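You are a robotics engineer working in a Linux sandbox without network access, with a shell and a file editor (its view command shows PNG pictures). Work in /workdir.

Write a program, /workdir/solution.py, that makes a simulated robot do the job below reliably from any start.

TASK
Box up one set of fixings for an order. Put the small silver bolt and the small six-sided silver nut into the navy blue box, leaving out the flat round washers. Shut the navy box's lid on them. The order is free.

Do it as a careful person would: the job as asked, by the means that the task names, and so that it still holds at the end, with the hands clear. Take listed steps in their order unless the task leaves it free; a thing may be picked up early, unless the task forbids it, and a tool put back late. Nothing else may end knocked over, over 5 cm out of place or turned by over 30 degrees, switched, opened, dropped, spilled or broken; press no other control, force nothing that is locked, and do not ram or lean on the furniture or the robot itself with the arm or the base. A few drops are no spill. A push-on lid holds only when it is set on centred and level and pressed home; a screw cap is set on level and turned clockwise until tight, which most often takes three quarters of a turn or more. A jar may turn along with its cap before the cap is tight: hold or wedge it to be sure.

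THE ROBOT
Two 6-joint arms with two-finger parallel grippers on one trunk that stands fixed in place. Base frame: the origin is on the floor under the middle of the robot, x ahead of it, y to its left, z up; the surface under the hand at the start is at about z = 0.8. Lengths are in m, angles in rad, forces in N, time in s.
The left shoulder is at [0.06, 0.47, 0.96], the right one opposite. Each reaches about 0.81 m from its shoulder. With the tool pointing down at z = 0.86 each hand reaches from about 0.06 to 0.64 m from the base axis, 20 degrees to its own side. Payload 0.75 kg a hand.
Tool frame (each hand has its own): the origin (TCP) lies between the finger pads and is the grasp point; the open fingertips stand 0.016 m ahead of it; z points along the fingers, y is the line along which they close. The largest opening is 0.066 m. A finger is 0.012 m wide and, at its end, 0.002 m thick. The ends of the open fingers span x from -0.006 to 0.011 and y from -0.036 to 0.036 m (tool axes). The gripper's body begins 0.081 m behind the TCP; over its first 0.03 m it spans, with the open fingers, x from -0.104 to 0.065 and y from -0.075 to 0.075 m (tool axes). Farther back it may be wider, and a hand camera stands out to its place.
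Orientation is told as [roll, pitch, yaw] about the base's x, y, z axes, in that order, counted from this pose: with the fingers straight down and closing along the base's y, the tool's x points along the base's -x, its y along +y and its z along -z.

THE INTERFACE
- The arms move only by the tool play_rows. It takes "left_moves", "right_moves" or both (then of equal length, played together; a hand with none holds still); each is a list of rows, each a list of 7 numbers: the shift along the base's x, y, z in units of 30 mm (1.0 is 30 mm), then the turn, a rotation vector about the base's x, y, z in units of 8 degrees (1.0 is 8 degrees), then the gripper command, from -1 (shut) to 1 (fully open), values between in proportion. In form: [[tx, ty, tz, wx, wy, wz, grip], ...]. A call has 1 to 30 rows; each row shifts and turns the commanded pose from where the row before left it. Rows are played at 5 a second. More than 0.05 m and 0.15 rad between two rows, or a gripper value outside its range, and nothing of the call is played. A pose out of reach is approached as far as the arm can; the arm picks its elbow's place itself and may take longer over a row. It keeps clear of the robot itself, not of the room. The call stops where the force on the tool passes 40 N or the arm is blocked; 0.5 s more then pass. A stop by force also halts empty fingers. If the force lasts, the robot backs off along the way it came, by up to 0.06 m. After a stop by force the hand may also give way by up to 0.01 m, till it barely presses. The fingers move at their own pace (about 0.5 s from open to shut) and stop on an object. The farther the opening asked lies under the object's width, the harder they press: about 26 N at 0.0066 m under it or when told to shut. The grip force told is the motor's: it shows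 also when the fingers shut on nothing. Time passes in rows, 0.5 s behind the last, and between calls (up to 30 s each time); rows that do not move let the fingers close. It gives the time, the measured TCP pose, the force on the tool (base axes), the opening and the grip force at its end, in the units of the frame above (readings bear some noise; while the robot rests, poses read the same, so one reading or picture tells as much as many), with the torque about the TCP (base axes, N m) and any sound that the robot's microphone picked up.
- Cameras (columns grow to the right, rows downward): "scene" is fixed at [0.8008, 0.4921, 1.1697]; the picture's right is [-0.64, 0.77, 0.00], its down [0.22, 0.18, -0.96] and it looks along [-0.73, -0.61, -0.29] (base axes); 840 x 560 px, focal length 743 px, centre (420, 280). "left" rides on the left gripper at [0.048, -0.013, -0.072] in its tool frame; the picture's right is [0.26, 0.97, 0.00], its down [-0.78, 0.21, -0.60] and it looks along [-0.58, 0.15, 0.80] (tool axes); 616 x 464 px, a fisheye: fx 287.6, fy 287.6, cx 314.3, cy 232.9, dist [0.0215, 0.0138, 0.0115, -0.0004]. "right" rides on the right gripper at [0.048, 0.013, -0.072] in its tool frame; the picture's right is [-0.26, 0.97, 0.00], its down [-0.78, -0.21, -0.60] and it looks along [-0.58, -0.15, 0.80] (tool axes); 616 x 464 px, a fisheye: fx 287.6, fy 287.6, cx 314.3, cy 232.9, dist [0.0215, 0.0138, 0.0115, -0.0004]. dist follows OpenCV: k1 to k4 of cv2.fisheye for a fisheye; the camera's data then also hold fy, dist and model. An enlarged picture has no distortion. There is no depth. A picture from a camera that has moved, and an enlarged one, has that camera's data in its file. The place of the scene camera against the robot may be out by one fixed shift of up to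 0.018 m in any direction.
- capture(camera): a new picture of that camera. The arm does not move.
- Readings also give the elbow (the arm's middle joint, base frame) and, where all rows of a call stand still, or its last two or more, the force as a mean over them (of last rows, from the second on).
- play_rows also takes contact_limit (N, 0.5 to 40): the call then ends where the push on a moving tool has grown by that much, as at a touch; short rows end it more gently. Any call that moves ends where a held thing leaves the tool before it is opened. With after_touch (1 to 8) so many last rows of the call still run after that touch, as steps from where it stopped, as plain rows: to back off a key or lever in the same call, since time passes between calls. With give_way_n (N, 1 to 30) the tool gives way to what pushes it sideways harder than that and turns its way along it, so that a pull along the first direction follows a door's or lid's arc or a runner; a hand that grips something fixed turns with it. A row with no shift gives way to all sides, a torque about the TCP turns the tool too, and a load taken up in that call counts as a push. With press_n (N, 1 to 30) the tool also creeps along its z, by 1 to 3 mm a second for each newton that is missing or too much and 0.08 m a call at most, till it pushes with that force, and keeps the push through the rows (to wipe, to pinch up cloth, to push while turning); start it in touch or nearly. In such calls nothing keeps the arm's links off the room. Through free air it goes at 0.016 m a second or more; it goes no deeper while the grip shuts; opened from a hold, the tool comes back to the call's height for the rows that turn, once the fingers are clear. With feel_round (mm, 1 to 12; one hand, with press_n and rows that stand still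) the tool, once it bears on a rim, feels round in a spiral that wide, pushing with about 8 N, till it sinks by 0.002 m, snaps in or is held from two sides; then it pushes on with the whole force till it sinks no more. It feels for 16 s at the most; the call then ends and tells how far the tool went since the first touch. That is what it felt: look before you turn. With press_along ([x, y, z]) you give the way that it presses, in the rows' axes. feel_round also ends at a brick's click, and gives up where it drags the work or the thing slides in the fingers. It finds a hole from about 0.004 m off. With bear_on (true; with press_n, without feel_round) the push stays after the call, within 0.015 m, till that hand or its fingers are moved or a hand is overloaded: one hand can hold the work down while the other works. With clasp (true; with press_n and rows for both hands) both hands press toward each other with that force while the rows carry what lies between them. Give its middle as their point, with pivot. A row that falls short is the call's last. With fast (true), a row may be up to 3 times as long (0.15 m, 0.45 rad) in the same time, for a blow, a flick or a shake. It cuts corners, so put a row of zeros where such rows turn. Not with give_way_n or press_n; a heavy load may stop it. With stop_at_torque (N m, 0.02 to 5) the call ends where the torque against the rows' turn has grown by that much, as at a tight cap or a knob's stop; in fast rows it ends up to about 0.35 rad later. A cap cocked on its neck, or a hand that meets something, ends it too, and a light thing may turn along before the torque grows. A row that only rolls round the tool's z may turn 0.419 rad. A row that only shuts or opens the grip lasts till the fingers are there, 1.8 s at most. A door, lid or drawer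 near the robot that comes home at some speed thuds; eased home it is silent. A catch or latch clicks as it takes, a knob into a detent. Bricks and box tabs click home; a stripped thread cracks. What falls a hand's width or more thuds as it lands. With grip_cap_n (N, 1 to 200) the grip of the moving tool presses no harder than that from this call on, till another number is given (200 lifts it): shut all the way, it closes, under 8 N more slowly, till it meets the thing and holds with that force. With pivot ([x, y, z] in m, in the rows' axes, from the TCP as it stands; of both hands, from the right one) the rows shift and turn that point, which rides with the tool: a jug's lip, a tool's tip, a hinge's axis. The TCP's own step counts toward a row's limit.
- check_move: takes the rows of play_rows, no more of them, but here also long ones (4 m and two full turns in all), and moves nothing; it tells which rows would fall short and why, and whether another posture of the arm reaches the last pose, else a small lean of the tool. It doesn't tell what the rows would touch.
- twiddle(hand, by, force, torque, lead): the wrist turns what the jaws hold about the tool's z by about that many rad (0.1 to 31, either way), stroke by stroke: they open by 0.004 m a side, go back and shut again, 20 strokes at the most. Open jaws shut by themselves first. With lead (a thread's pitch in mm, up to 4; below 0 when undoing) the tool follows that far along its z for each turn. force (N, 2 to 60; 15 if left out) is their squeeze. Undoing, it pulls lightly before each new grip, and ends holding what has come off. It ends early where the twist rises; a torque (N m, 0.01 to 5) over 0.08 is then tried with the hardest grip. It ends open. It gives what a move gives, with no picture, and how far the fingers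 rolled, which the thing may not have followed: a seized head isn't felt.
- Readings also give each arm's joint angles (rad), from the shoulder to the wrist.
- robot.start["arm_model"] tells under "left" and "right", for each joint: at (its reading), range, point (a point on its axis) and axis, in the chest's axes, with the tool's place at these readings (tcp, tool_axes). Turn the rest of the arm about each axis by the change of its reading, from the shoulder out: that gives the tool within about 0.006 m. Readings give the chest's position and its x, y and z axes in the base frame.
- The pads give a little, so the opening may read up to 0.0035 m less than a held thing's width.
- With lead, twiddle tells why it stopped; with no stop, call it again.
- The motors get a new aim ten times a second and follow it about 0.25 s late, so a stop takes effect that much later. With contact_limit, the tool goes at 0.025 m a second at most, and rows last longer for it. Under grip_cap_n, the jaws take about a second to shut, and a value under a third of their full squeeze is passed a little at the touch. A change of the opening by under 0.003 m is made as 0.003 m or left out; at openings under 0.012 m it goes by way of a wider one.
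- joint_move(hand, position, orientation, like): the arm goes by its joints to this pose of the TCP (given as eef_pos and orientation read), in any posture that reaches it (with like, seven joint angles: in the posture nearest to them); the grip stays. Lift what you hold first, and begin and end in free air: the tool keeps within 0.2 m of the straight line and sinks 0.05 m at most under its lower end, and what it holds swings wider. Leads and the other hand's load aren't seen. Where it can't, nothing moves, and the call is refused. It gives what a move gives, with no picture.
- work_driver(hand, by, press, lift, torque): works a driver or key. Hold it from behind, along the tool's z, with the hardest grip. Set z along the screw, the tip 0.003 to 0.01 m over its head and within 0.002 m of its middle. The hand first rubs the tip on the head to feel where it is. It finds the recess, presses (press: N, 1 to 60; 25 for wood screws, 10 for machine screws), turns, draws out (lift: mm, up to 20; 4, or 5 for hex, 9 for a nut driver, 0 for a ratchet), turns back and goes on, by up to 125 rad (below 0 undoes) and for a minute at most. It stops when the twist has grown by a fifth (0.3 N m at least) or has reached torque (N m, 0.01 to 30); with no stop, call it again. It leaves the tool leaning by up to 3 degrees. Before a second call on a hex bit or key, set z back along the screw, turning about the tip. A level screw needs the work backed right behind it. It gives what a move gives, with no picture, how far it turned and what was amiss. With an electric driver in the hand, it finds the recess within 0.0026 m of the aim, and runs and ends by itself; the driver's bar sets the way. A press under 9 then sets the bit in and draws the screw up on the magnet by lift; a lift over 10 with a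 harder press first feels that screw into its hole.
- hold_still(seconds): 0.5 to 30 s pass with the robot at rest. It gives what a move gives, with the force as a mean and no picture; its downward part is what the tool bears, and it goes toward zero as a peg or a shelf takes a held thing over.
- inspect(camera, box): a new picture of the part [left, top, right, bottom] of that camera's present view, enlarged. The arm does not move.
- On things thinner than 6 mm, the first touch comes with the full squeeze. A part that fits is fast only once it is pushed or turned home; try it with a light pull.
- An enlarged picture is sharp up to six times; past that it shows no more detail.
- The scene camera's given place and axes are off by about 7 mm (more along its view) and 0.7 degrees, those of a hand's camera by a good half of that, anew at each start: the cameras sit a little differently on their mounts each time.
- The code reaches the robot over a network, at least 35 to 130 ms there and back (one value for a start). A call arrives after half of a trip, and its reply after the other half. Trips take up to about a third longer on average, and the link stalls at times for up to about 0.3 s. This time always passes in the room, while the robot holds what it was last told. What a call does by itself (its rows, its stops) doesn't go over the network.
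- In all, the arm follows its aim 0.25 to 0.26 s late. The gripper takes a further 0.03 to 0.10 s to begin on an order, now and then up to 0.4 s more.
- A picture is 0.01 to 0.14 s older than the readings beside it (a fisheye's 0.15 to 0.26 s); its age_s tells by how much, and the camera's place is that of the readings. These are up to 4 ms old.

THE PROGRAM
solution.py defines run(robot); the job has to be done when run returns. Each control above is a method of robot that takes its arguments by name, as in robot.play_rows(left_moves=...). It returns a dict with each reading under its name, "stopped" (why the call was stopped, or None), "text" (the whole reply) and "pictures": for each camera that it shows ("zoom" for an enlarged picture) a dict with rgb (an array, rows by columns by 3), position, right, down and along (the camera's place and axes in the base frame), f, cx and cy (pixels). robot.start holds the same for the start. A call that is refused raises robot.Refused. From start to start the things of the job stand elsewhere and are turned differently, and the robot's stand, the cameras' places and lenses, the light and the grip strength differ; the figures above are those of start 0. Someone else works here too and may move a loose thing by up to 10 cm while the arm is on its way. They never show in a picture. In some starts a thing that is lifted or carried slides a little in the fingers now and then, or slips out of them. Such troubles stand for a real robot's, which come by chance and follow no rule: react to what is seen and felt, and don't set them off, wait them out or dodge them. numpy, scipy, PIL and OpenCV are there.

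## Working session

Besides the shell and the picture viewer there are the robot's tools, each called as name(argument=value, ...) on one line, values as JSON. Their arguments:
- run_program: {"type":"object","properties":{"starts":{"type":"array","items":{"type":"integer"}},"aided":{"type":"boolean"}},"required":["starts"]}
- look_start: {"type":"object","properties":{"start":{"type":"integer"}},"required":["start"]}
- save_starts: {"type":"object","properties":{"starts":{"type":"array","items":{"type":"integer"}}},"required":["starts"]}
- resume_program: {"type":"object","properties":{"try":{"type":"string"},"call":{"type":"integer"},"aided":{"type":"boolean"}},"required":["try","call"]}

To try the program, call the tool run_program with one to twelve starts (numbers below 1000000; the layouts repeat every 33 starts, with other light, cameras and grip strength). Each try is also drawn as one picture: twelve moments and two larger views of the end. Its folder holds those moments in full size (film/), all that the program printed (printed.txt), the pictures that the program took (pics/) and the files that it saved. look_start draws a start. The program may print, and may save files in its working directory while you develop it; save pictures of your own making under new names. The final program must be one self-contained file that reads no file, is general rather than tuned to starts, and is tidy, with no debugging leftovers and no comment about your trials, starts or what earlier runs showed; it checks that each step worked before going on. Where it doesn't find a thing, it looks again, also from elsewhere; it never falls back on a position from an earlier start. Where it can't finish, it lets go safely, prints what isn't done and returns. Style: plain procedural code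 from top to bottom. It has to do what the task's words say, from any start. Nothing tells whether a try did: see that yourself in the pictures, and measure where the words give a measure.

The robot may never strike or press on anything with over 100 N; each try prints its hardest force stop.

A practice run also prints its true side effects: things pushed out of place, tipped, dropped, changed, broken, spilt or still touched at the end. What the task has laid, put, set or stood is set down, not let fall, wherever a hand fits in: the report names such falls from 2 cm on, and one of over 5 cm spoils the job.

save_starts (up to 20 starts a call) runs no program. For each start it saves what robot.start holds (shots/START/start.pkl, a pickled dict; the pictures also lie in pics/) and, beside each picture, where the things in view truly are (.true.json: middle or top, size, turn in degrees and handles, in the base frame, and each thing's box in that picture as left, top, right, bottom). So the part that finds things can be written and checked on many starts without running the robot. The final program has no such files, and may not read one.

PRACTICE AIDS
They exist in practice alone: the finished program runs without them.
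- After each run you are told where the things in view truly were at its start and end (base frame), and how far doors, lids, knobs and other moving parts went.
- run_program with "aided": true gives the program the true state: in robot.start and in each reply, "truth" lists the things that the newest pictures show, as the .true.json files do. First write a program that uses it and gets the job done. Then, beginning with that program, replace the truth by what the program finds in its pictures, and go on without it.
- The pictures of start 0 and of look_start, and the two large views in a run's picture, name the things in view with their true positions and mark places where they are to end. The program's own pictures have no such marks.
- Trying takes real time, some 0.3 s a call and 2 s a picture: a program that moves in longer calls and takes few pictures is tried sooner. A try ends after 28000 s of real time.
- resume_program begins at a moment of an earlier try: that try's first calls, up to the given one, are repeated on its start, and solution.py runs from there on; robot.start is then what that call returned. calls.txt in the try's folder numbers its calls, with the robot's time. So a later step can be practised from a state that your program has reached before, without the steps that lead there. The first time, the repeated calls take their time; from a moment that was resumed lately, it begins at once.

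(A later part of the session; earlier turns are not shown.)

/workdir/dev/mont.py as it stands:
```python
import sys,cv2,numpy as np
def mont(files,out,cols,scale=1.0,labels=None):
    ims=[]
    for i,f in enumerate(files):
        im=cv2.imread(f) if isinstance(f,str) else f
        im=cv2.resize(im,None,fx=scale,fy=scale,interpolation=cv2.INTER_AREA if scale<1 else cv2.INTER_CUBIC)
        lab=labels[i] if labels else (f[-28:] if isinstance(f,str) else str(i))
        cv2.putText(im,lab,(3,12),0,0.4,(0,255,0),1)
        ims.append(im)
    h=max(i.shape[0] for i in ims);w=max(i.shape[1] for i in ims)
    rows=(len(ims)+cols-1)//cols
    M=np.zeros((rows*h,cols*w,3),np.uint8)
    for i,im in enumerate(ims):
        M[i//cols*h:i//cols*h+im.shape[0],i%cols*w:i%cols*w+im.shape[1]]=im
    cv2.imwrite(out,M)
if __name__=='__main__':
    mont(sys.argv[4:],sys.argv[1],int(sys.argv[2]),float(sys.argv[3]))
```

View /tmp/a.png

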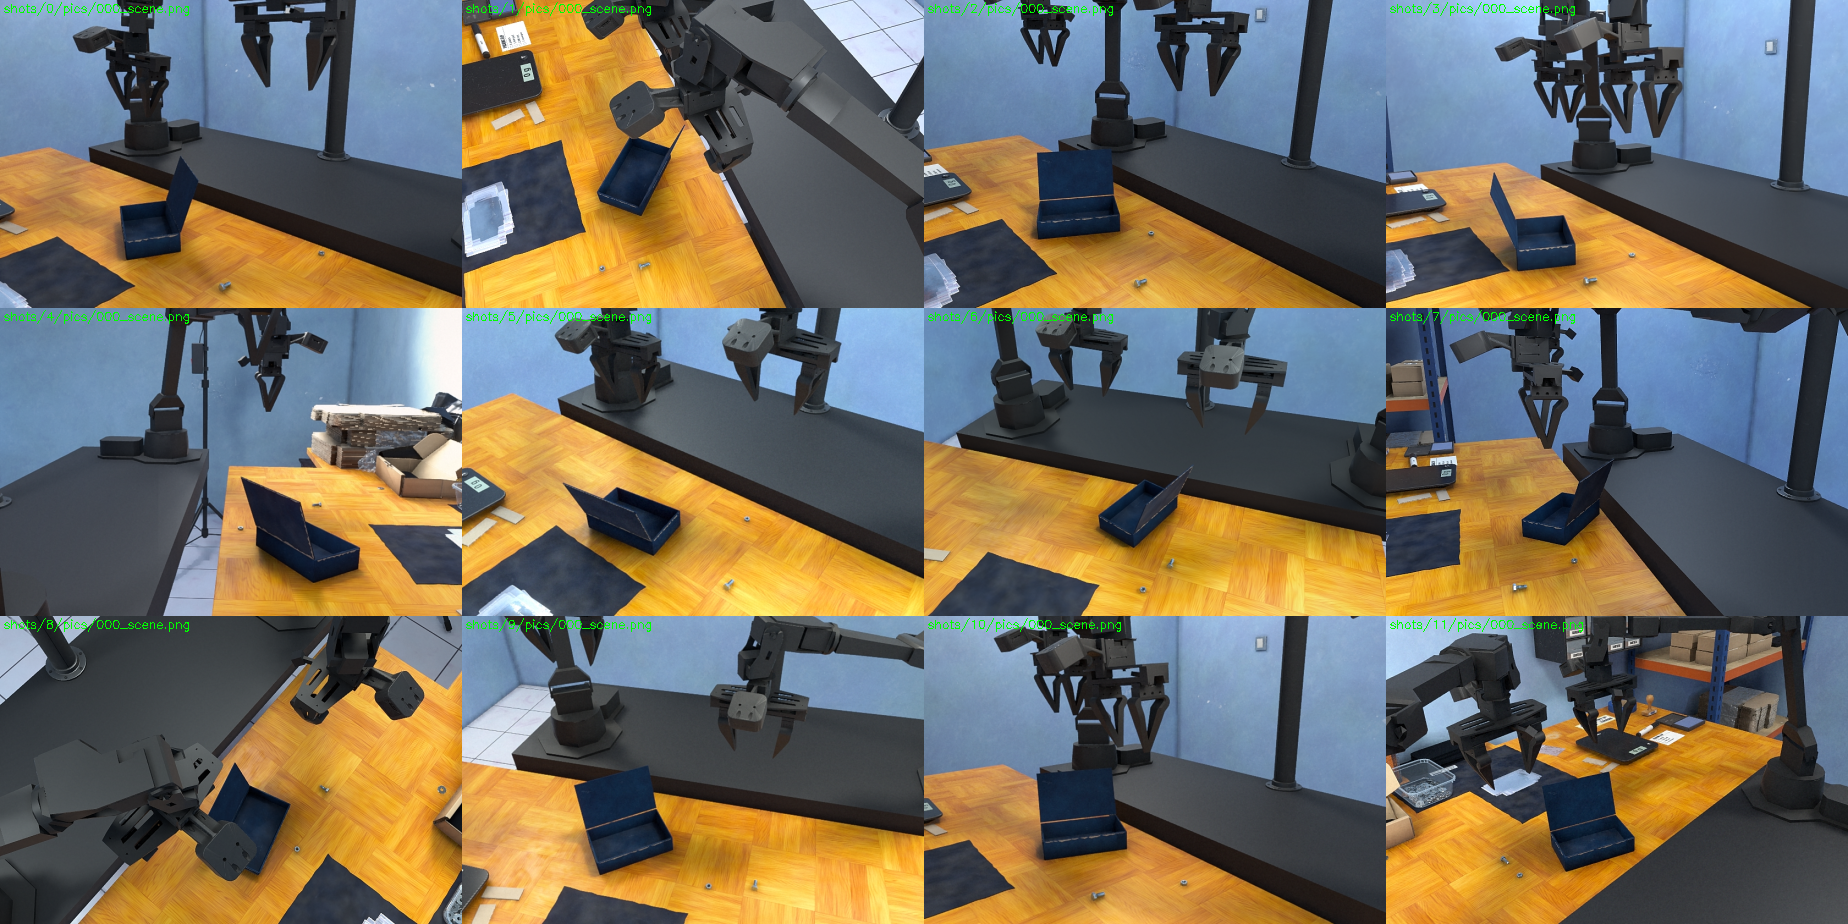

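View /tmp/b.png

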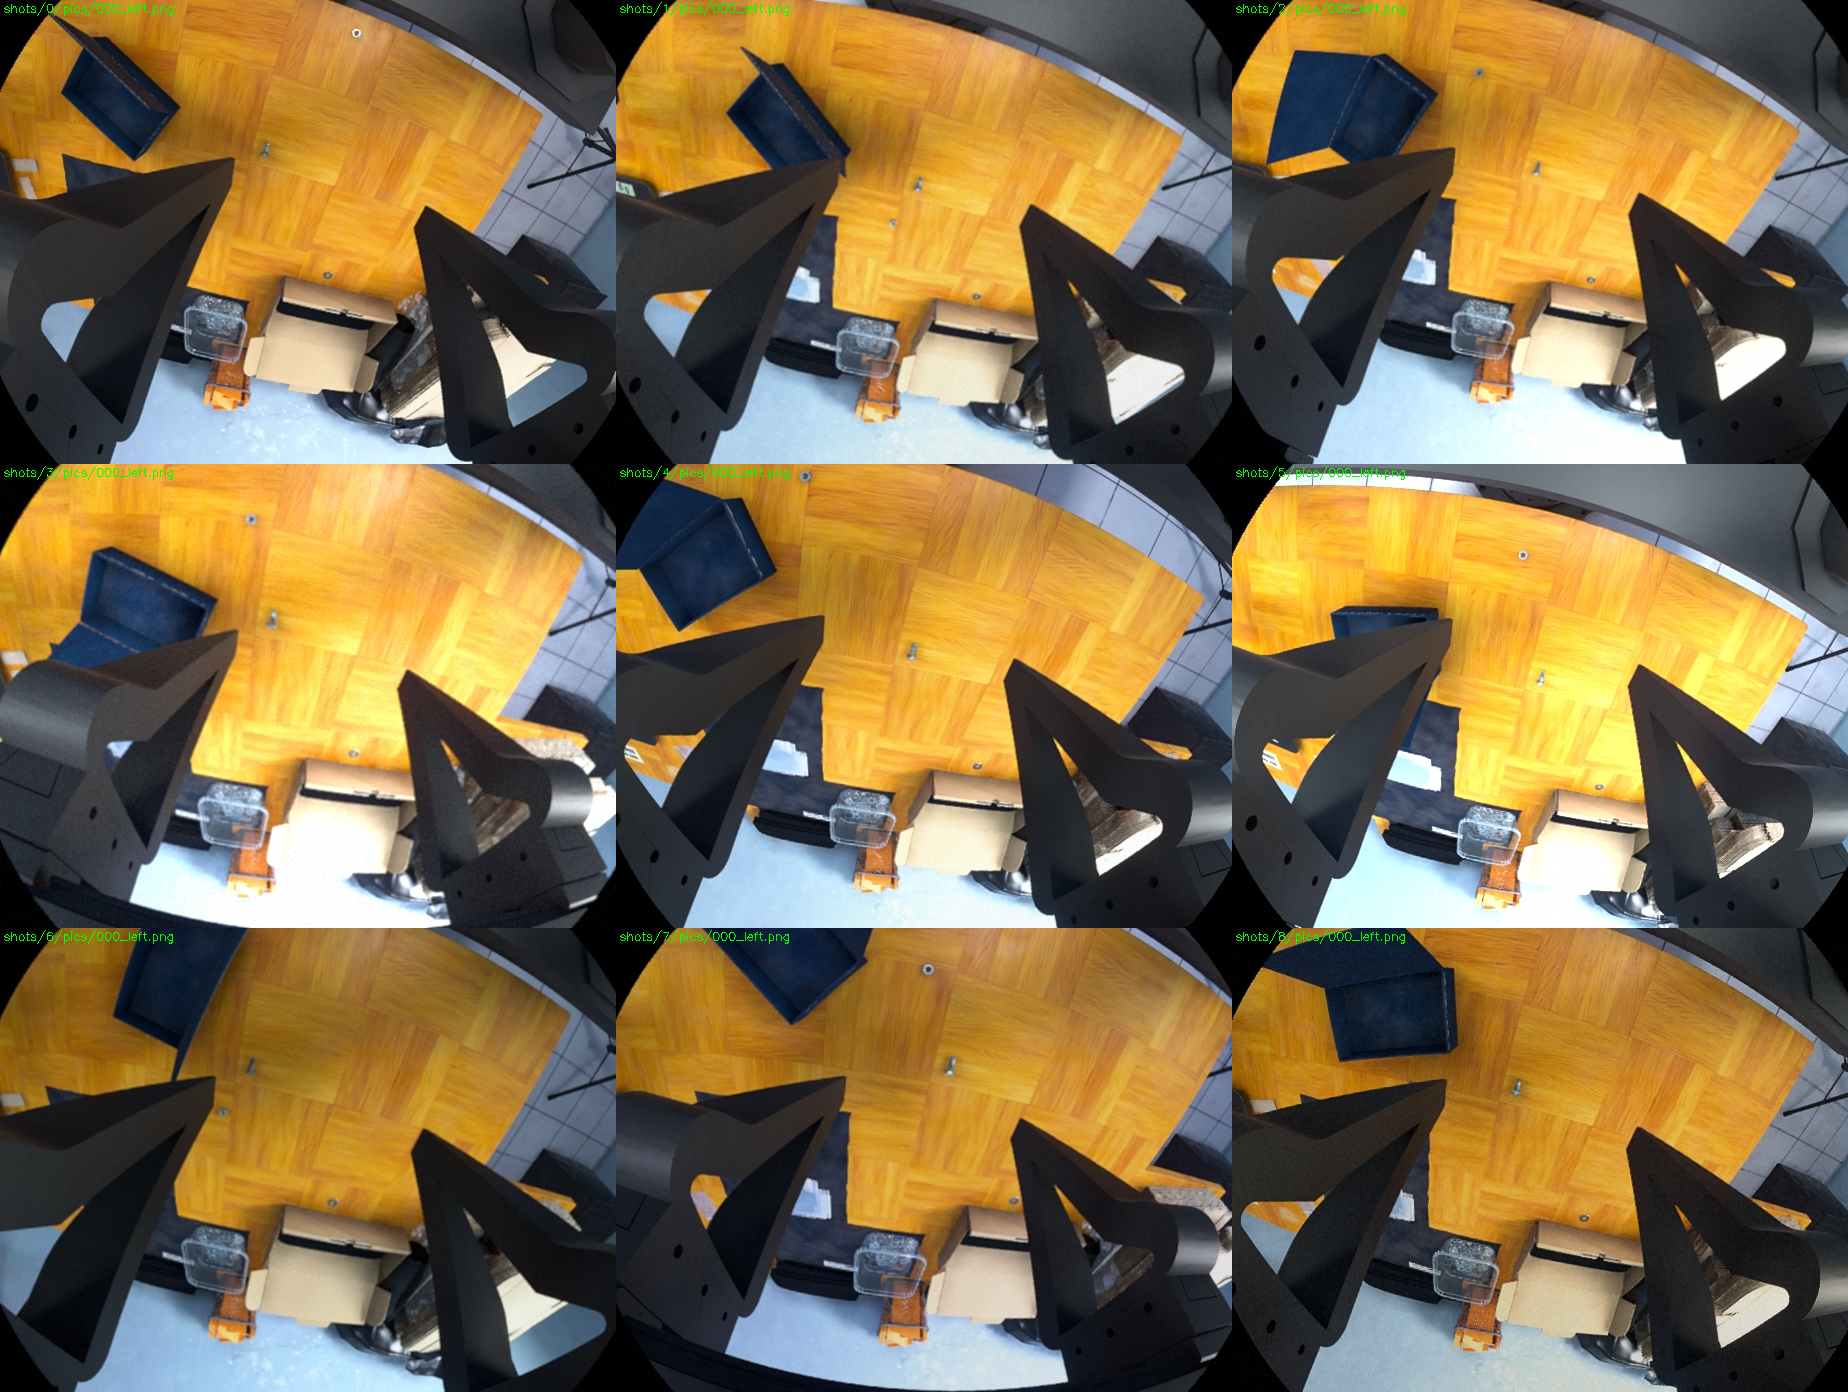

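View /tmp/c.png

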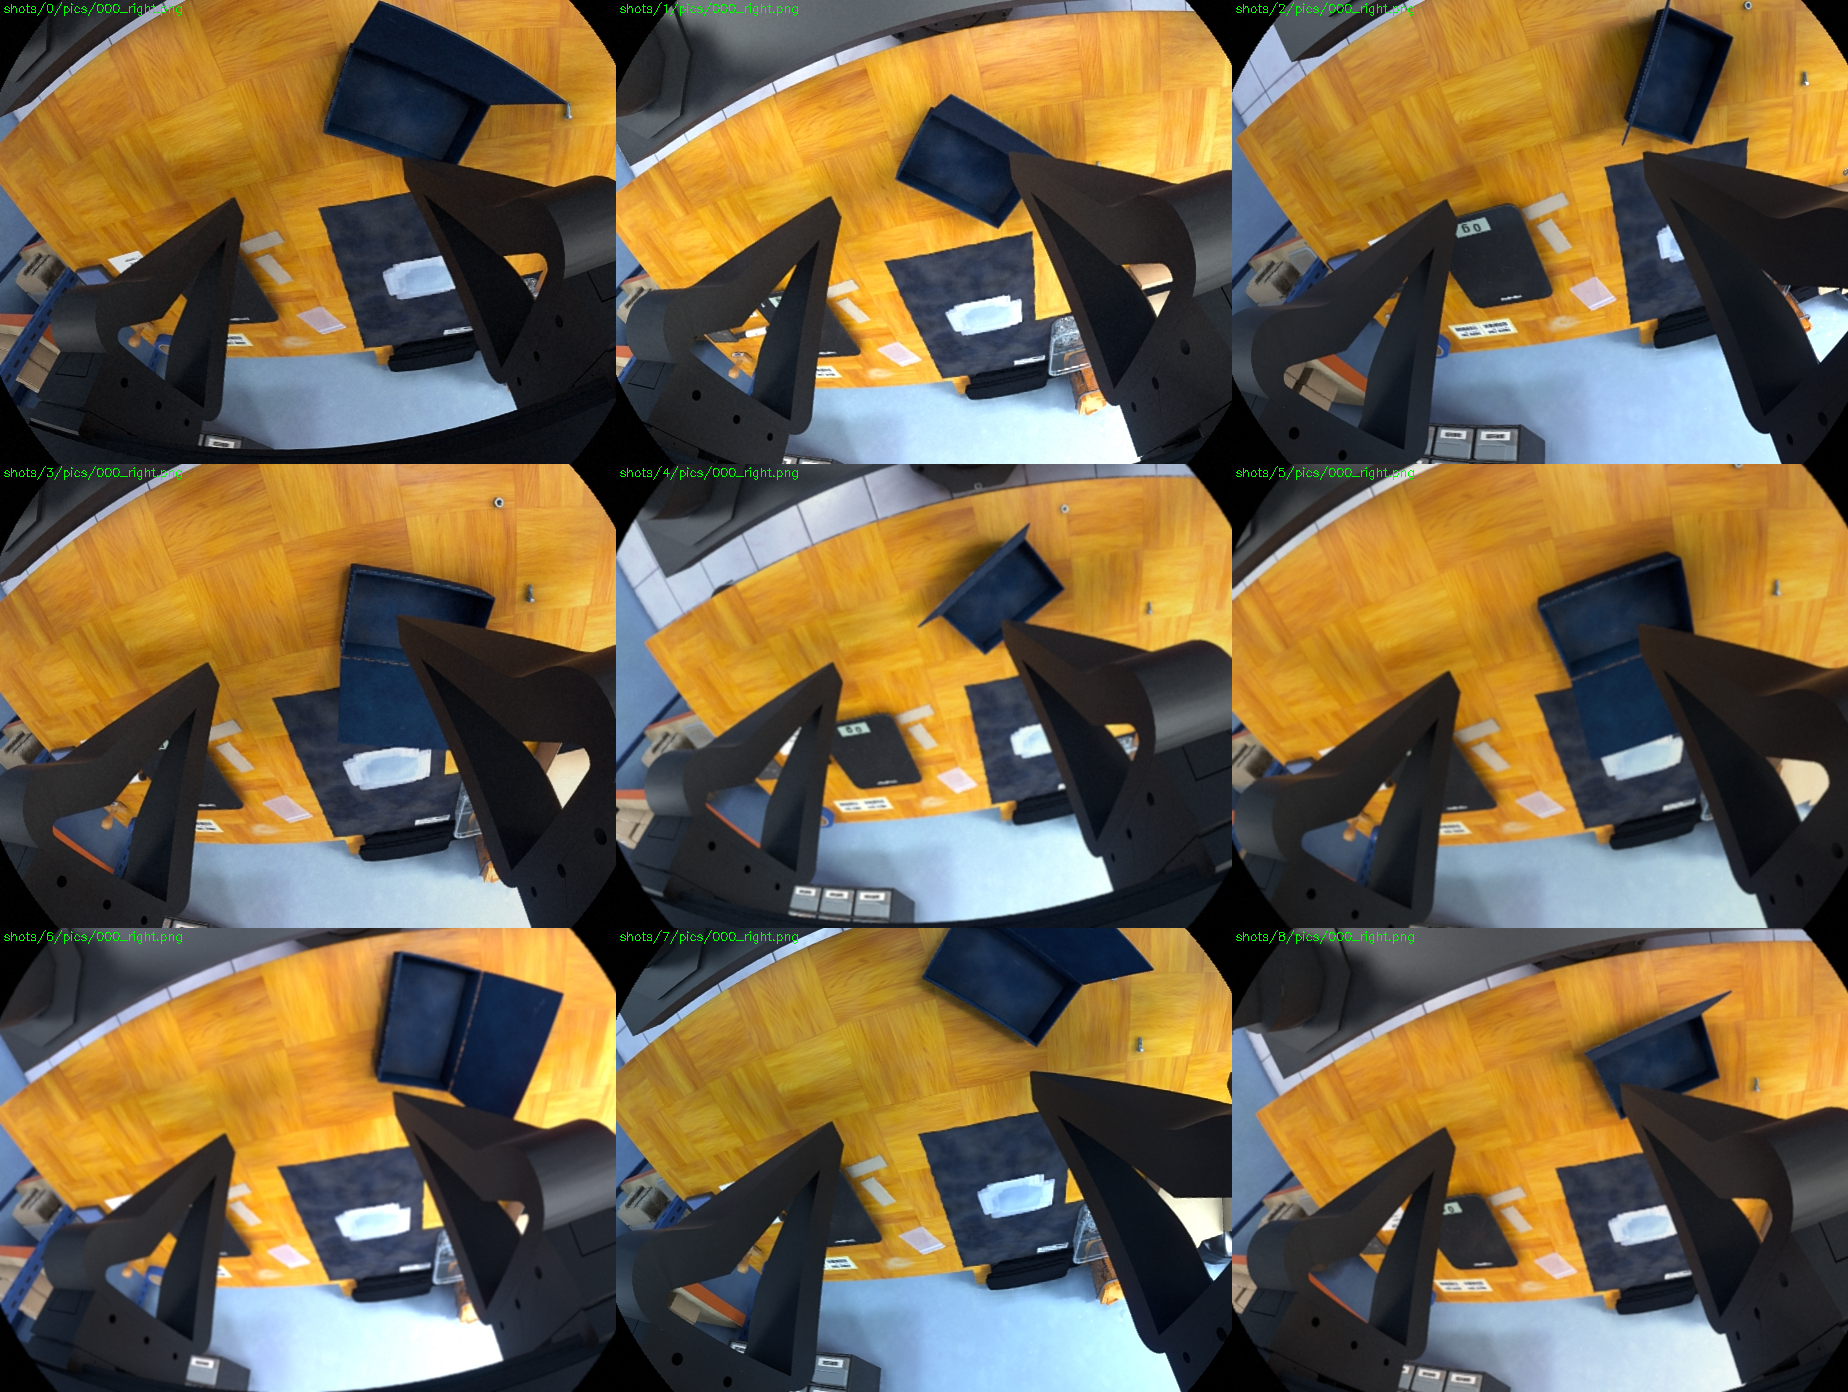

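```bash
cd /workdir; python3 - <<'E'
import json
for s in [3,4,6,7,9,11,15,16]:
    seen=[]
    for c in ['scene','left','right']:
        for t in json.load(open(f'shots/{s}/pics/000_{c}.true.json'))['things']:
            if 'washer' in t['name'] and t['centre'] not in seen:
                seen.append(t['centre']); print(s,t)
E
cat > solution.py <<'E'
import numpy as np, pickle
from scipy.spatial.transform import Rotation as Rot
D=np.diag([-1.,1,-1])
def run(robot):
    log=[]
    def rec(tag,r):
        log.append((tag,r))
        print(tag,'t',r['t'],r['left_eef_pos'],r['left_orientation'],r['left_wrist_force'],r['left_opening'],r['left_gripper_force'],r['stopped'],list(r['pictures']))
        return r
    r=rec('start',robot.start)
    T={t['name']:t for t in r['truth'] if 'centre' in t}
    cmd=np.array(r['left_eef_pos'])
    def mv(p,g=1,step=0.03,**k):
        nonlocal cmd
        d=np.array(p)-cmd
        n=max(1,int(np.ceil(np.linalg.norm(d)/step)))
        rows=[list(d/n/0.03)+[0,0,0,g]]*n
        cmd=np.array(p,float)
        return rec('mv %s'%np.round(p,4),robot.play_rows(left_moves=rows,**k))
    def cap():
        rec('cap',robot.capture(camera='left'))
    r=mv([0.31,0.17,1.0]); print(r['text'])
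    cap()
    mv([0.31,0.17,1.0])
    mv([0.31,0.17,1.0])
    mv([0.31,0.25,1.0]);cap()
    mv([0.40,0.25,1.0]);cap()
    mv([0.40,0.14,1.0]);cap()
    mv([0.40,0.14,0.92]);cap()
    mv([0.40,0.14,0.86]);cap()
    r=rec('insp',robot.inspect(camera='left',box=[220,100,440,265])); print(r['text'])
    print({k:v for k,v in r['pictures']['zoom'].items() if k!='rgb'})
    rec('cap',robot.capture(camera='scene'))
    mv([0.40,0.14,0.86],0);cap()
    mv([0.40,0.14,0.86],-1);cap()
    r=rec('insp',robot.inspect(camera='left',box=[280,140,400,230]))
    for i in range(6): mv([0.40-0.001*(i+1),0.14,0.86],-1)
    for i in range(6): mv([0.394+0.001*(i+1),0.14,0.86],-1)
    mv([0.35,0.14,0.86],0);cap()
    for z in np.arange(0.84,0.803,-0.003):
        mv([0.35,0.14,z],0);cap()
    r=rec('insp',robot.inspect(camera='scene',box=[350,400,590,560]))
    mv([0.35,0.14,0.86],0);cap()
    r=mv([0.35,0.14,0.80],0,step=0.004,contact_limit=4);cap(); print(r['text'])
    rec('still',robot.play_rows(left_moves=[[0,0,0,0,0,0,0]]*2))
    rec('up',robot.play_rows(left_moves=[[0,0,1,0,0,0,0]]*2))
    pickle.dump(log,open('log.pkl','wb'))
E
```

```text
3 {'name': 'washer', 'centre': [0.593, 0.247, 0.801], 'size': [0.018, 0.018, 0.002], 'yaw': -90.0, 'tilt': 0, 'foot_top_z': [0.8, 0.801]}
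4 {'name': 'washer', 'centre': [0.643, 0.297, 0.801], 'size': [0.018, 0.018, 0.002], 'yaw': -90.0, 'tilt': 0, 'foot_top_z': [0.8, 0.801], 'box': [686, 326, 699, 330]}
6 {'name': 'washer', 'centre': [0.593, 0.247, 0.801], 'size': [0.018, 0.018, 0.002], 'yaw': -90.0, 'tilt': 0, 'foot_top_z': [0.8, 0.801]}
7 {'name': 'washer', 'centre': [0.593, 0.247, 0.801], 'size': [0.018, 0.018, 0.002], 'yaw': -90.0, 'tilt': 0, 'foot_top_z': [0.8, 0.801]}
9 {'name': 'washer', 'centre': [0.593, 0.197, 0.801], 'size': [0.018, 0.018, 0.002], 'yaw': -90.0, 'tilt': 0, 'foot_top_z': [0.8, 0.801]}
11 {'name': 'washer', 'centre': [0.593, 0.247, 0.801], 'size': [0.018, 0.018, 0.002], 'yaw': -90.0, 'tilt': 0, 'foot_top_z': [0.8, 0.801], 'box': [0, 436, 5, 444]}
15 {'name': 'washer', 'centre': [0.593, 0.197, 0.801], 'size': [0.018, 0.018, 0.002], 'yaw': -90.0, 'tilt': 0, 'foot_top_z': [0.8, 0.801]}
16 {'name': 'washer', 'centre': [0.593, 0.297, 0.801], 'size': [0.018, 0.018, 0.002], 'yaw': -90.0, 'tilt': 0, 'foot_top_z': [0.8, 0.801]}
```

run_program(starts=[0], aided=true)

```text
start 0: the program crashed; ended at 2 s after 2 calls; force stops 0; side effects: none; picture: runs/002_start0/film.png
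truly, at the start (base frame, m): bolt middle [0.4, 0.14, 0.804], turned -90.0 degrees; navy box top [0.372, -0.074, 0.803], turned 59.0 degrees; nut middle [0.223, 0.201, 0.802], turned 18.0 degrees; navy box lid middle [0.319, -0.041, 0.882], turned to 110.0 degrees (shut 0.0, open 150.0); navy box middle [0.372, -0.074, 0.818], turned 59.0 degrees; cardboard offcut middle [0.525, -0.3, 0.801], turned -80.0 degrees; cardboard offcut middle [0.586, -0.302, 0.801], turned 15.0 degrees; small zip bag middle [0.642, -0.083, 0.81], its own corners [[0.617, -0.132, 0.81], [0.676, -0.126, 0.811], [0.667, -0.036, 0.81], [0.608, -0.042, 0.809]], 100% lying open; small zip bag middle [0.642, -0.076, 0.807], its own corners [[0.615, -0.124, 0.807], [0.675, -0.12, 0.808], [0.669, -0.031, 0.808], [0.609, -0.035, 0.807]], 100% lying open; small zip bag middle [0.642, -0.069, 0.805], its own corners [[0.609, -0.114, 0.805], [0.669, -0.118, 0.806], [0.675, -0.028, 0.805], [0.615, -0.024, 0.805]], 100% lying open; small zip bag middle [0.642, -0.063, 0.804], its own corners [[0.616, -0.112, 0.803], [0.676, -0.107, 0.803], [0.668, -0.017, 0.804], [0.609, -0.022, 0.804]], 100% lying open; uppermost zip bag middle [0.655, -0.069, 0.814], its own corners [[0.629, -0.118, 0.816], [0.689, -0.113, 0.816], [0.681, -0.023, 0.812], [0.621, -0.029, 0.812]], 100% lying open; small zip bag middle [0.655, -0.082, 0.804], its own corners [[0.63, -0.132, 0.803], [0.69, -0.125, 0.804], [0.68, -0.036, 0.804], [0.62, -0.043, 0.804]], 100% lying open; small zip bag middle [0.655, -0.05, 0.811], its own corners [[0.626, -0.097, 0.812], [0.686, -0.095, 0.813], [0.684, -0.005, 0.809], [0.624, -0.007, 0.809]], 100% lying open; small zip bag middle [0.655, -0.043, 0.808], its own corners [[0.623, -0.088, 0.808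], [0.683, -0.091, 0.808], [0.687, -0.001, 0.807], [0.627, 0.002, 0.807]], 100% lying open; small zip bag middle [0.668, -0.063, 0.809], its own corners [[0.64, -0.11, 0.809], [0.699, -0.108, 0.809], [0.697, -0.018, 0.809], [0.637, -0.02, 0.809]], 100% lying open
truly, at the end (base frame, m): bolt middle [0.4, 0.14, 0.804], turned -90.0 degrees; navy box top [0.372, -0.074, 0.803], turned 59.0 degrees; nut middle [0.223, 0.201, 0.802], turned 18.0 degrees; navy box lid middle [0.319, -0.041, 0.882], turned to 110.0 degrees (shut 0.0, open 150.0); navy box middle [0.372, -0.074, 0.818], turned 59.0 degrees; cardboard offcut middle [0.525, -0.3, 0.801], turned -80.0 degrees; box long tuck flap B middle [0.62, 0.267, 0.83], turned to 90.0 degrees (shut 90.0, open 0.0); washer middle [0.593, 0.297, 0.801], turned -90.0 degrees; cardboard offcut middle [0.586, -0.302, 0.801], turned 15.0 degrees; small zip bag middle [0.642, -0.083, 0.81], its own corners [[0.617, -0.132, 0.81], [0.676, -0.126, 0.811], [0.667, -0.036, 0.81], [0.608, -0.042, 0.809]], 100% lying open; small zip bag middle [0.642, -0.076, 0.807], its own corners [[0.615, -0.124, 0.807], [0.675, -0.12, 0.808], [0.669, -0.031, 0.808], [0.609, -0.035, 0.807]], 100% lying open; box front wall middle [0.619, 0.334, 0.829], turned to 90.0 degrees (shut 90.0, open 0.0); small zip bag middle [0.642, -0.069, 0.805], its own corners [[0.609, -0.114, 0.805], [0.669, -0.118, 0.806], [0.675, -0.028, 0.805], [0.615, -0.024, 0.805]], 100% lying open; small zip bag middle [0.642, -0.063, 0.804], its own corners [[0.616, -0.112, 0.803], [0.676, -0.107, 0.803], [0.668, -0.017, 0.804], [0.609, -0.022, 0.804]], 100% lying open; box inner wall middle [0.626, 0.334, 0.83], turned to 180.0 degrees (shut 180.0, open 0.0); uppermost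 zip bag middle [0.655, -0.069, 0.814], its own corners [[0.629, -0.118, 0.816], [0.689, -0.113, 0.816], [0.681, -0.023, 0.812], [0.621, -0.029, 0.812]], 100% lying open
truly, parts that move: navy box lid turns from 0 (shut) to 150 (open) degrees: 110 at the start, 110 to 110 on the way, 110 at the end; box front wall turns from 90 (shut) to 0 (open) degrees: 90 at the start, 90 to 90 on the way, 90 at the end; box inner wall turns from 180 (shut) to 0 (open) degrees: 180 at the start, 180 to 180 on the way, 180 at the end; box side wall B turns from 90 (shut) to 0 (open) degrees: 88 at the start, 88 to 88 on the way, 88 at the end; box long tuck flap B turns from 90 (shut) to 0 (open) degrees: 90 at the start, 90 to 90 on the way, 90 at the end
start t 0.0 [0.3095, 0.1735, 1.1013] [0.011, 0.007, 0.0] [0.4, -0.6, 0.0] 0.0659 0.0 None ['scene', 'right', 'left']
mv [0.31 0.17 1.  ] t 1.4 [0.3099, 0.1724, 1.0028] [0.007, 0.003, 0.0] [3.9, -4.0, 5.3] 0.0659 0.0 None []
t: 1.4
left_eef_pos: [0.3099, 0.1724, 1.0028]
left_orientation: [0.007, 0.003, 0.0]
left_wrist_force: [3.9, -4.0, 5.3]
left_wrist_torque: [0.22, 0.19, -0.04]
left_opening: 0.0659
left_gripper_force: 0.0
left_joint angles: [0.873, 0.117, 0.0, 1.614, -0.002, 1.419, 0.873]
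left_elbow: [0.1209, 0.3981, 1.2511]
right_eef_pos: [0.3243, -0.1409, 1.0321]
right_orientation: [-0.009, 0.009, 0.001]
right_wrist_force: [-3.0, -4.3, -2.7]
right_wrist_torque: [0.37, -0.13, 0.01]
right_opening: 0.0659
right_gripper_force: 0.0
right_joint angles: [0.894, 0.223, 0.0, 1.372, 0.002, 1.559, 0.89]
right_elbow: [0.1381, -0.3729, 1.2391]
left joints allow a turn about the tool's z of: [3.84, -2.094]
chest position: [-0.0001, -0.0001, 0.96]
chest axes: [[1.0, 0.0, 0.0], [0.0, 1.0, 0.0], [0.0, 0.0, 1.0]]
Traceback (most recent call last):
  File "solution.py", line 23, in run
    cap()
    ~~~^^
  File "solution.py", line 21, in cap
    rec('cap',robot.capture(camera='left'))
    ~~~^^^^^^^^^^^^^^^^^^^^^^^^^^^^^^^^^^^^
  File "solution.py", line 8, in rec
    print(tag,'t',r['t'],r['left_eef_pos'],r['left_orientation'],r['left_wrist_force'],r['left_opening'],r['left_gripper_force'],r['stopped'],list(r['pictures']))
                  ~^^^^^
KeyError: 't'
```

```bash
cd /workdir; python3 - <<'E'
s=open('solution.py').read()
s=s.replace("        print(tag,'t',r['t']","        if 't' in r: print(tag,'t',r['t']").replace(",list(r['pictures']))",")")
s=s.replace("r=mv([0.31,0.17,1.0]); print(r['text'])","r=mv([0.31,0.17,1.0]); print([k for k in r])").replace("cap(); print(r['text'])","cap()")
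open('solution.py','w').write(s)
E
ls runs/*
```

```text
calls.txt
film
film.png
pics
printed.txt
solution.py
```

run_program(starts=[0], aided=true)

```text
start 0: the program ran to its end; ended at 42 s after 68 calls; force stops 0; side effects: none; picture: runs/003_start0/film.png
truly, at the start (base frame, m): bolt middle [0.4, 0.14, 0.804], turned -90.0 degrees; navy box top [0.372, -0.074, 0.803], turned 59.0 degrees; nut middle [0.223, 0.201, 0.802], turned 18.0 degrees; navy box lid middle [0.319, -0.041, 0.882], turned to 110.0 degrees (shut 0.0, open 150.0); navy box middle [0.372, -0.074, 0.818], turned 59.0 degrees; cardboard offcut middle [0.525, -0.3, 0.801], turned -80.0 degrees; cardboard offcut middle [0.586, -0.302, 0.801], turned 15.0 degrees; small zip bag middle [0.642, -0.083, 0.81], its own corners [[0.617, -0.132, 0.81], [0.676, -0.126, 0.811], [0.667, -0.036, 0.81], [0.608, -0.042, 0.809]], 100% lying open; small zip bag middle [0.642, -0.076, 0.807], its own corners [[0.615, -0.124, 0.807], [0.675, -0.12, 0.808], [0.669, -0.031, 0.808], [0.609, -0.035, 0.807]], 100% lying open; small zip bag middle [0.642, -0.069, 0.805], its own corners [[0.609, -0.114, 0.805], [0.669, -0.118, 0.806], [0.675, -0.028, 0.805], [0.615, -0.024, 0.805]], 100% lying open; small zip bag middle [0.642, -0.063, 0.804], its own corners [[0.616, -0.112, 0.803], [0.676, -0.107, 0.803], [0.668, -0.017, 0.804], [0.609, -0.022, 0.804]], 100% lying open; uppermost zip bag middle [0.655, -0.069, 0.814], its own corners [[0.629, -0.118, 0.816], [0.689, -0.113, 0.816], [0.681, -0.023, 0.812], [0.621, -0.029, 0.812]], 100% lying open; small zip bag middle [0.655, -0.082, 0.804], its own corners [[0.63, -0.132, 0.803], [0.69, -0.125, 0.804], [0.68, -0.036, 0.804],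 [0.62, -0.043, 0.804]], 100% lying open; small zip bag middle [0.655, -0.05, 0.811], its own corners [[0.626, -0.097, 0.812], [0.686, -0.095, 0.813], [0.684, -0.005, 0.809], [0.624, -0.007, 0.809]], 100% lying open; small zip bag middle [0.655, -0.043, 0.808], its own corners [[0.623, -0.088, 0.808], [0.683, -0.091, 0.808], [0.687, -0.001, 0.807], [0.627, 0.002, 0.807]], 100% lying open; small zip bag middle [0.668, -0.063, 0.809], its own corners [[0.64, -0.11, 0.809], [0.699, -0.108, 0.809], [0.697, -0.018, 0.809], [0.637, -0.02, 0.809]], 100% lying open
truly, at the end (base frame, m): bolt middle [0.4, 0.14, 0.804], turned -90.0 degrees; navy box top [0.372, -0.074, 0.803], turned 59.0 degrees; nut middle [0.223, 0.201, 0.802], turned 18.0 degrees; navy box lid middle [0.319, -0.041, 0.882], turned to 110.0 degrees (shut 0.0, open 150.0); navy box middle [0.372, -0.074, 0.818], turned 59.0 degrees; washer middle [0.593, 0.297, 0.801], turned -90.0 degrees; box long tuck flap B middle [0.62, 0.267, 0.83], turned to 90.0 degrees (shut 90.0, open 0.0); box side wall B middle [0.663, 0.218, 0.826], turned to 88.0 degrees (shut 90.0, open 0.0); box front wall middle [0.619, 0.334, 0.829], turned to 90.0 degrees (shut 90.0, open 0.0); cardboard offcut middle [0.525, -0.3, 0.801], turned -80.0 degrees; box inner wall middle [0.626, 0.334, 0.83], turned to 180.0 degrees (shut 180.0, open 0.0); small zip bag middle [0.655, -0.043, 0.808], its own corners [[0.623, -0.088, 0.808], [0.683, -0.091, 0.808], [0.687, -0.001, 0.807], [0.627, 0.002, 0.807]], 100% lying open; small zip bag middle [0.642, -0.063, 0.804], its own corners [[0.616, -0.112, 0.803], [0.676, -0.107, 0.803], [0.668, -0.017, 0.804], [0.609, -0.022, 0.804]], 100% lying open; cardboard offcut middle [0.586, -0.302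, 0.801], turned 15.0 degrees; small zip bag middle [0.655, -0.05, 0.811], its own corners [[0.626, -0.097, 0.812], [0.686, -0.095, 0.813], [0.684, -0.005, 0.809], [0.624, -0.007, 0.809]], 100% lying open; small zip bag middle [0.642, -0.069, 0.805], its own corners [[0.609, -0.114, 0.805], [0.669, -0.118, 0.806], [0.675, -0.028, 0.805], [0.615, -0.024, 0.805]], 100% lying open
truly, parts that move: navy box lid turns from 0 (shut) to 150 (open) degrees: 110 at the start, 110 to 110 on the way, 110 at the end; box front wall turns from 90 (shut) to 0 (open) degrees: 90 at the start, 90 to 90 on the way, 90 at the end; box inner wall turns from 180 (shut) to 0 (open) degrees: 180 at the start, 180 to 180 on the way, 180 at the end; box side wall B turns from 90 (shut) to 0 (open) degrees: 88 at the start, 88 to 88 on the way, 88 at the end; box long tuck flap B turns from 90 (shut) to 0 (open) degrees: 90 at the start, 90 to 90 on the way, 90 at the end; second blank lid flap A turns from 90 (shut) to 0 (open) degrees: 0 at the start, 0 to 0 on the way, 0 at the end; third blank lid flap A turns from 90 (shut) to 0 (open) degrees: 0 at the start, 0 to 0 on the way, 0 at the end; top blank lid flap A turns from 90 (shut) to 0 (open) degrees: 3 at the start, 3 to 3 on the way, 3 at the end
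] 0.0 20.5 None
mv [0.397 0.14  0.86 ] t 20.9 [0.3927, 0.1436, 0.8597] [0.009, 0.007, 0.002] [-10.8, 11.0, -1.8] 0.0 20.7 None
mv [0.398 0.14  0.86 ] t 21.8 [0.3928, 0.1436, 0.8598] [0.009, 0.007, 0.002] [-10.7, 9.8, -0.7] 0.0 20.1 None
mv [0.399 0.14  0.86 ] t 22.6 [0.3936, 0.1432, 0.8601] [0.007, 0.005, 0.002] [-12.8, 11.1, -0.4] 0.0 19.9 None
mv [0.4  0.14 0.86] t 23.4 [0.3951, 0.1436, 0.8603] [0.007, 0.005, 0.002] [-12.8, 10.9, 0.5] 0.0 20.7 None
mv [0.35 0.14 0.86] t 24.5 [0.3494, 0.145, 0.8494] [0.026, 0.021, 0.002] [11.1, -12.2, -3.8] 0.033 0.2 None
mv [0.35 0.14 0.84] t 25.4 [0.3512, 0.1424, 0.8449] [0.002, -0.002, 0.002] [2.2, -1.6, 4.4] 0.033 0.0 None
mv [0.35  0.14  0.837] t 26.4 [0.3513, 0.1419, 0.8422] [0.0, -0.002, 0.0] [2.6, -1.5, 6.7] 0.033 0.0 None
mv [0.35  0.14  0.834] t 27.4 [0.3508, 0.1423, 0.8401] [0.0, -0.002, 0.0] [1.7, -1.7, 5.7] 0.033 0.0 None
mv [0.35  0.14  0.831] t 28.4 [0.3501, 0.1428, 0.8369] [0.0, -0.002, 0.0] [2.3, -1.6, 5.8] 0.033 0.0 None
mv [0.35  0.14  0.828] t 29.3 [0.3499, 0.1424, 0.8341] [0.0, -0.002, 0.0] [3.0, -1.7, 4.9] 0.033 0.1 None
mv [0.35  0.14  0.825] t 30.3 [0.3498, 0.1424, 0.8302] [0.002, -0.002, 0.0] [2.6, -1.9, 4.8] 0.033 0.1 None
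mv [0.35  0.14  0.822] t 31.3 [0.3499, 0.1422, 0.8277] [0.002, -0.002, 0.0] [2.0, -2.6, 5.6] 0.033 0.1 None
mv [0.35  0.14  0.819] t 32.2 [0.35, 0.1421, 0.8246] [0.0, -0.004, 0.0] [1.9, -2.6, 6.0] 0.033 0.0 None
mv [0.35  0.14  0.816] t 33.2 [0.3495, 0.1427, 0.8216] [0.0, -0.002, 0.0] [2.1, -1.8, 6.4] 0.033 0.0 None
mv [0.35  0.14  0.813] t 34.2 [0.3494, 0.143, 0.8177] [0.004, 0.0, 0.0] [-0.3, 1.0, 4.8] 0.033 0.0 None
mv [0.35 0.14 0.81] t 35.1 [0.35, 0.1422, 0.8153] [0.002, -0.002, 0.0] [1.8, -2.2, 8.1] 0.0329 0.0 None
mv [0.35  0.14  0.807] t 36.1 [0.3501, 0.1421, 0.8152] [0.0, -0.002, 0.0] [2.1, -2.9, 9.9] 0.0326 0.0 None
mv [0.35  0.14  0.804] t 37.1 [0.3502, 0.1418, 0.8151] [-0.002, -0.004, 0.002] [4.7, -2.7, 16.3] 0.0321 0.0 None
mv [0.35 0.14 0.86] t 38.5 [0.3453, 0.1468, 0.8478] [0.031, 0.024, 0.002] [0.4, 2.5, -7.9] 0.033 0.0 None
mv [0.35 0.14 0.8 ] t 39.7 [0.3456, 0.1461, 0.8489] [0.031, 0.026, 0.002] [-0.4, 1.2, -0.5] 0.033 0.1 stopped in row 2 (left hand): the force on the tool changed by as much as was asked; the commanded pose now lies on the row's line, as far along as the tool got
still t 40.8 [0.3456, 0.1461, 0.8489] [0.031, 0.026, 0.002] [-0.7, 1.3, -1.3] 0.033 0.0 None
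up t 41.9 [0.3444, 0.1466, 0.8939] [0.052, 0.044, 0.002] [-0.5, 1.6, -7.4] 0.033 0.0 None
```

```bash
cd /workdir; head -32 runs/003_start0/printed.txt | cut -c1-700; ls runs/003_start0 runs/003_start0/pics | tr '\n' ' '; python3 dev/mont.py /tmp/a.png 4 0.75 $(ls runs/003_start0/pics/*.png | sed -n '4,15p')
```

```text
start t 0.0 [0.3095, 0.1735, 1.1013] [0.011, 0.007, 0.0] [0.4, -0.6, 0.0] 0.0659 0.0 None
mv [0.31 0.17 1.  ] t 1.4 [0.3099, 0.1723, 1.003] [0.007, 0.003, 0.0] [4.0, -4.1, 5.3] 0.0659 0.0 None
['stopped', 'text', 't', 'left_eef_pos', 'left_orientation', 'left_wrist_force', 'left_wrist_torque', 'left_opening', 'left_gripper_force', 'left_joint angles', 'left_elbow', 'right_eef_pos', 'right_orientation', 'right_wrist_force', 'right_wrist_torque', 'right_opening', 'right_gripper_force', 'right_joint angles', 'right_elbow', "left joints allow a turn about the tool's z of", 'chest position', 'chest axes', 'truth', 'pictures']
mv [0.31 0.17 1.  ] t 2.4 [0.3098, 0.1723, 1.0027] [0.007, 0.003, 0.0] [3.2, -4.3, 5.7] 0.0659 0.2 None
mv [0.31 0.17 1.  ] t 3.2 [0.3098, 0.1723, 1.0027] [0.007, 0.003, 0.0] [4.6, -4.4, 5.2] 0.0659 0.1 None
mv [0.31 0.25 1.  ] t 4.5 [0.3086, 0.2465, 0.9956] [0.019, 0.021, 0.0] [10.1, -9.6, 3.6] 0.0659 0.1 None
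mv [0.4  0.25 1.  ] t 6.0 [0.394, 0.2499, 1.0025] [0.005, 0.007, 0.0] [-12.0, 7.1, -5.2] 0.0659 0.1 None
mv [0.4  0.14 1.  ] t 7.6 [0.3983, 0.1439, 1.0027] [0.009, 0.007, 0.0] [-12.9, 13.3, -5.4] 0.0659 0.1 None
mv [0.4  0.14 0.92] t 8.9 [0.3991, 0.1431, 0.9247] [0.004, 0.002, 0.0] [2.0, -0.5, 4.4] 0.0659 0.1 None
mv [0.4  0.14 0.86] t 10.3 [0.3994, 0.1433, 0.8667] [0.004, 0.002, 0.002] [1.9, -1.3, 5.1] 0.0659 0.2 None
2.48 times; it has an f, cx and cy of its own
{'position': array([0.3517, 0.13  , 0.9379]), 'right': array([-0.2578,  0.9662,  0.002 ]), 'down': array([0.7741, 0.2053, 0.5989]), 'along': array([ 0.5783,  0.1559, -0.8008]), 'f': 712.9, 'cx': 259.4, 'cy': 453.7, 'age_s': 0.192}
mv [0.4  0.14 0.86] t 11.8 [0.3994, 0.1433, 0.8656] [0.002, 0.0, 0.002] [3.3, -1.8, 5.3] 0.033 0.2 None
mv [0.4  0.14 0.86] t 13.0 [0.3994, 0.1434, 0.8655] [0.002, 0.0, 0.002] [3.4, -2.6, 4.7] 0.0 20.1 None
mv [0.399 0.14  0.86 ] t 14.1 [0.3982, 0.144, 0.8636] [0.004, 0.002, 0.0] [3.5, -3.8, 4.7] 0.0 20.4 None
mv [0.398 0.14  0.86 ] t 14.9 [0.3975, 0.1444, 0.8627] [0.004, 0.002, 0.0] [4.5, -2.8, 4.3] 0.0 20.2 None
mv [0.397 0.14  0.86 ] t 15.7 [0.3971, 0.144, 0.8626] [0.004, 0.002, 0.0] [0.7, 0.5, 2.1] 0.0 20.4 None
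mv [0.396 0.14  0.86 ] t 16.6 [0.3947, 0.1441, 0.8601] [0.007, 0.005, 0.002] [5.4, -4.5, 3.4] 0.0 20.3 None
mv [0.395 0.14  0.86 ] t 17.6 [0.394, 0.1439, 0.8599] [0.007, 0.005, 0.002] [4.6, -3.2, 2.7] 0.0 20.7 None
mv [0.394 0.14  0.86 ] t 18.4 [0.3931, 0.1437, 0.8597] [0.009, 0.007, 0.002] [7.2, -5.5, 3.4] 0.0 20.5 None
mv [0.395 0.14  0.86 ] t 19.3 [0.3926, 0.1437, 0.8594] [0.009, 0.007, 0.002] [1.4, 0.1, 1.3] 0.0 20.3 None
mv [0.396 0.14  0.86 ] t 20.1 [0.3926, 0.1437, 0.8594] [0.009, 0.007, 0.002] [0.1, -0.4, 1.2] 0.0 20.5 None
mv [0.397 0.14  0.86 ] t 20.9 [0.3927, 0.1436, 0.8597] [0.009, 0.007, 0.002] [-10.8, 11.0, -1.8] 0.0 20.7 None
mv [0.398 0.14  0.86 ] t 21.8 [0.3928, 0.1436, 0.8598] [0.009, 0.007, 0.002] [-10.7, 9.8, -0.7] 0.0 20.1 None
mv [0.399 0.14  0.86 ] t 22.6 [0.3936, 0.1432, 0.8601] [0.007, 0.005, 0.002] [-12.8, 11.1, -0.4] 0.0 19.9 None
mv [0.4  0.14 0.86] t 23.4 [0.3951, 0.1436, 0.8603] [0.007, 0.005, 0.002] [-12.8, 10.9, 0.5] 0.0 20.7 None
mv [0.35 0.14 0.86] t 24.5 [0.3494, 0.145, 0.8494] [0.026, 0.021, 0.002] [11.1, -12.2, -3.8] 0.033 0.2 None
mv [0.35 0.14 0.84] t 25.4 [0.3512, 0.1424, 0.8449] [0.002, -0.002, 0.002] [2.2, -1.6, 4.4] 0.033 0.0 None
mv [0.35  0.14  0.837] t 26.4 [0.3513, 0.1419, 0.8422] [0.0, -0.002, 0.0] [2.6, -1.5, 6.7] 0.033 0.0 None
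mv [0.35  0.14  0.834] t 27.4 [0.3508, 0.1423, 0.8401] [0.0, -0.002, 0.0] [1.7, -1.7, 5.7] 0.033 0.0 None
mv [0.35  0.14  0.831] t 28.4 [0.3501, 0.1428, 0.8369] [0.0, -0.002, 0.0] [2.3, -1.6, 5.8] 0.033 0.0 None
mv [0.35  0.14  0.828] t 29.3 [0.3499, 0.1424, 0.8341] [0.0, -0.002, 0.0] [3.0, -1.7, 4.9] 0.033 0.1 None
runs/003_start0: calls.txt film film.png log.pkl pics printed.txt solution.py  runs/003_start0/pics: 000_left.json 000_left.png 000_right.json 000_right.png 000_scene.json 000_scene.png 002_left.json 002_left.png 006_left.json 006_left.png 009_left.json 009_left.png 011_left.json 011_left.png 013_left.json 013_left.png 015_left.json 015_left.png 016_zoom.json 016_zoom.png 017_scene.json 017_scene.png 019_left.json 019_left.png 021_left.json 021_left.png 022_zoom.json 022_zoom.png 038_left.json 038_left.png 040_left.json 040_left.png 043_left.json 043_left.png 045_left.json 045_left.png 047_left.json 047_left.png 049_left.json 049_left.png 051_left.json 051_left.png 053_left.json 053_left.png 056_left.json 056_left.png 058_left.json 058_left.png 060_left.json 060_left.png 062_left.json 062_left.png 064_left.json 064_left.png 066_left.json 066_left.png 068_zoom.json 068_zoom.png 070_left.json 070_left.png 072_left.json 072_left.png 
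```

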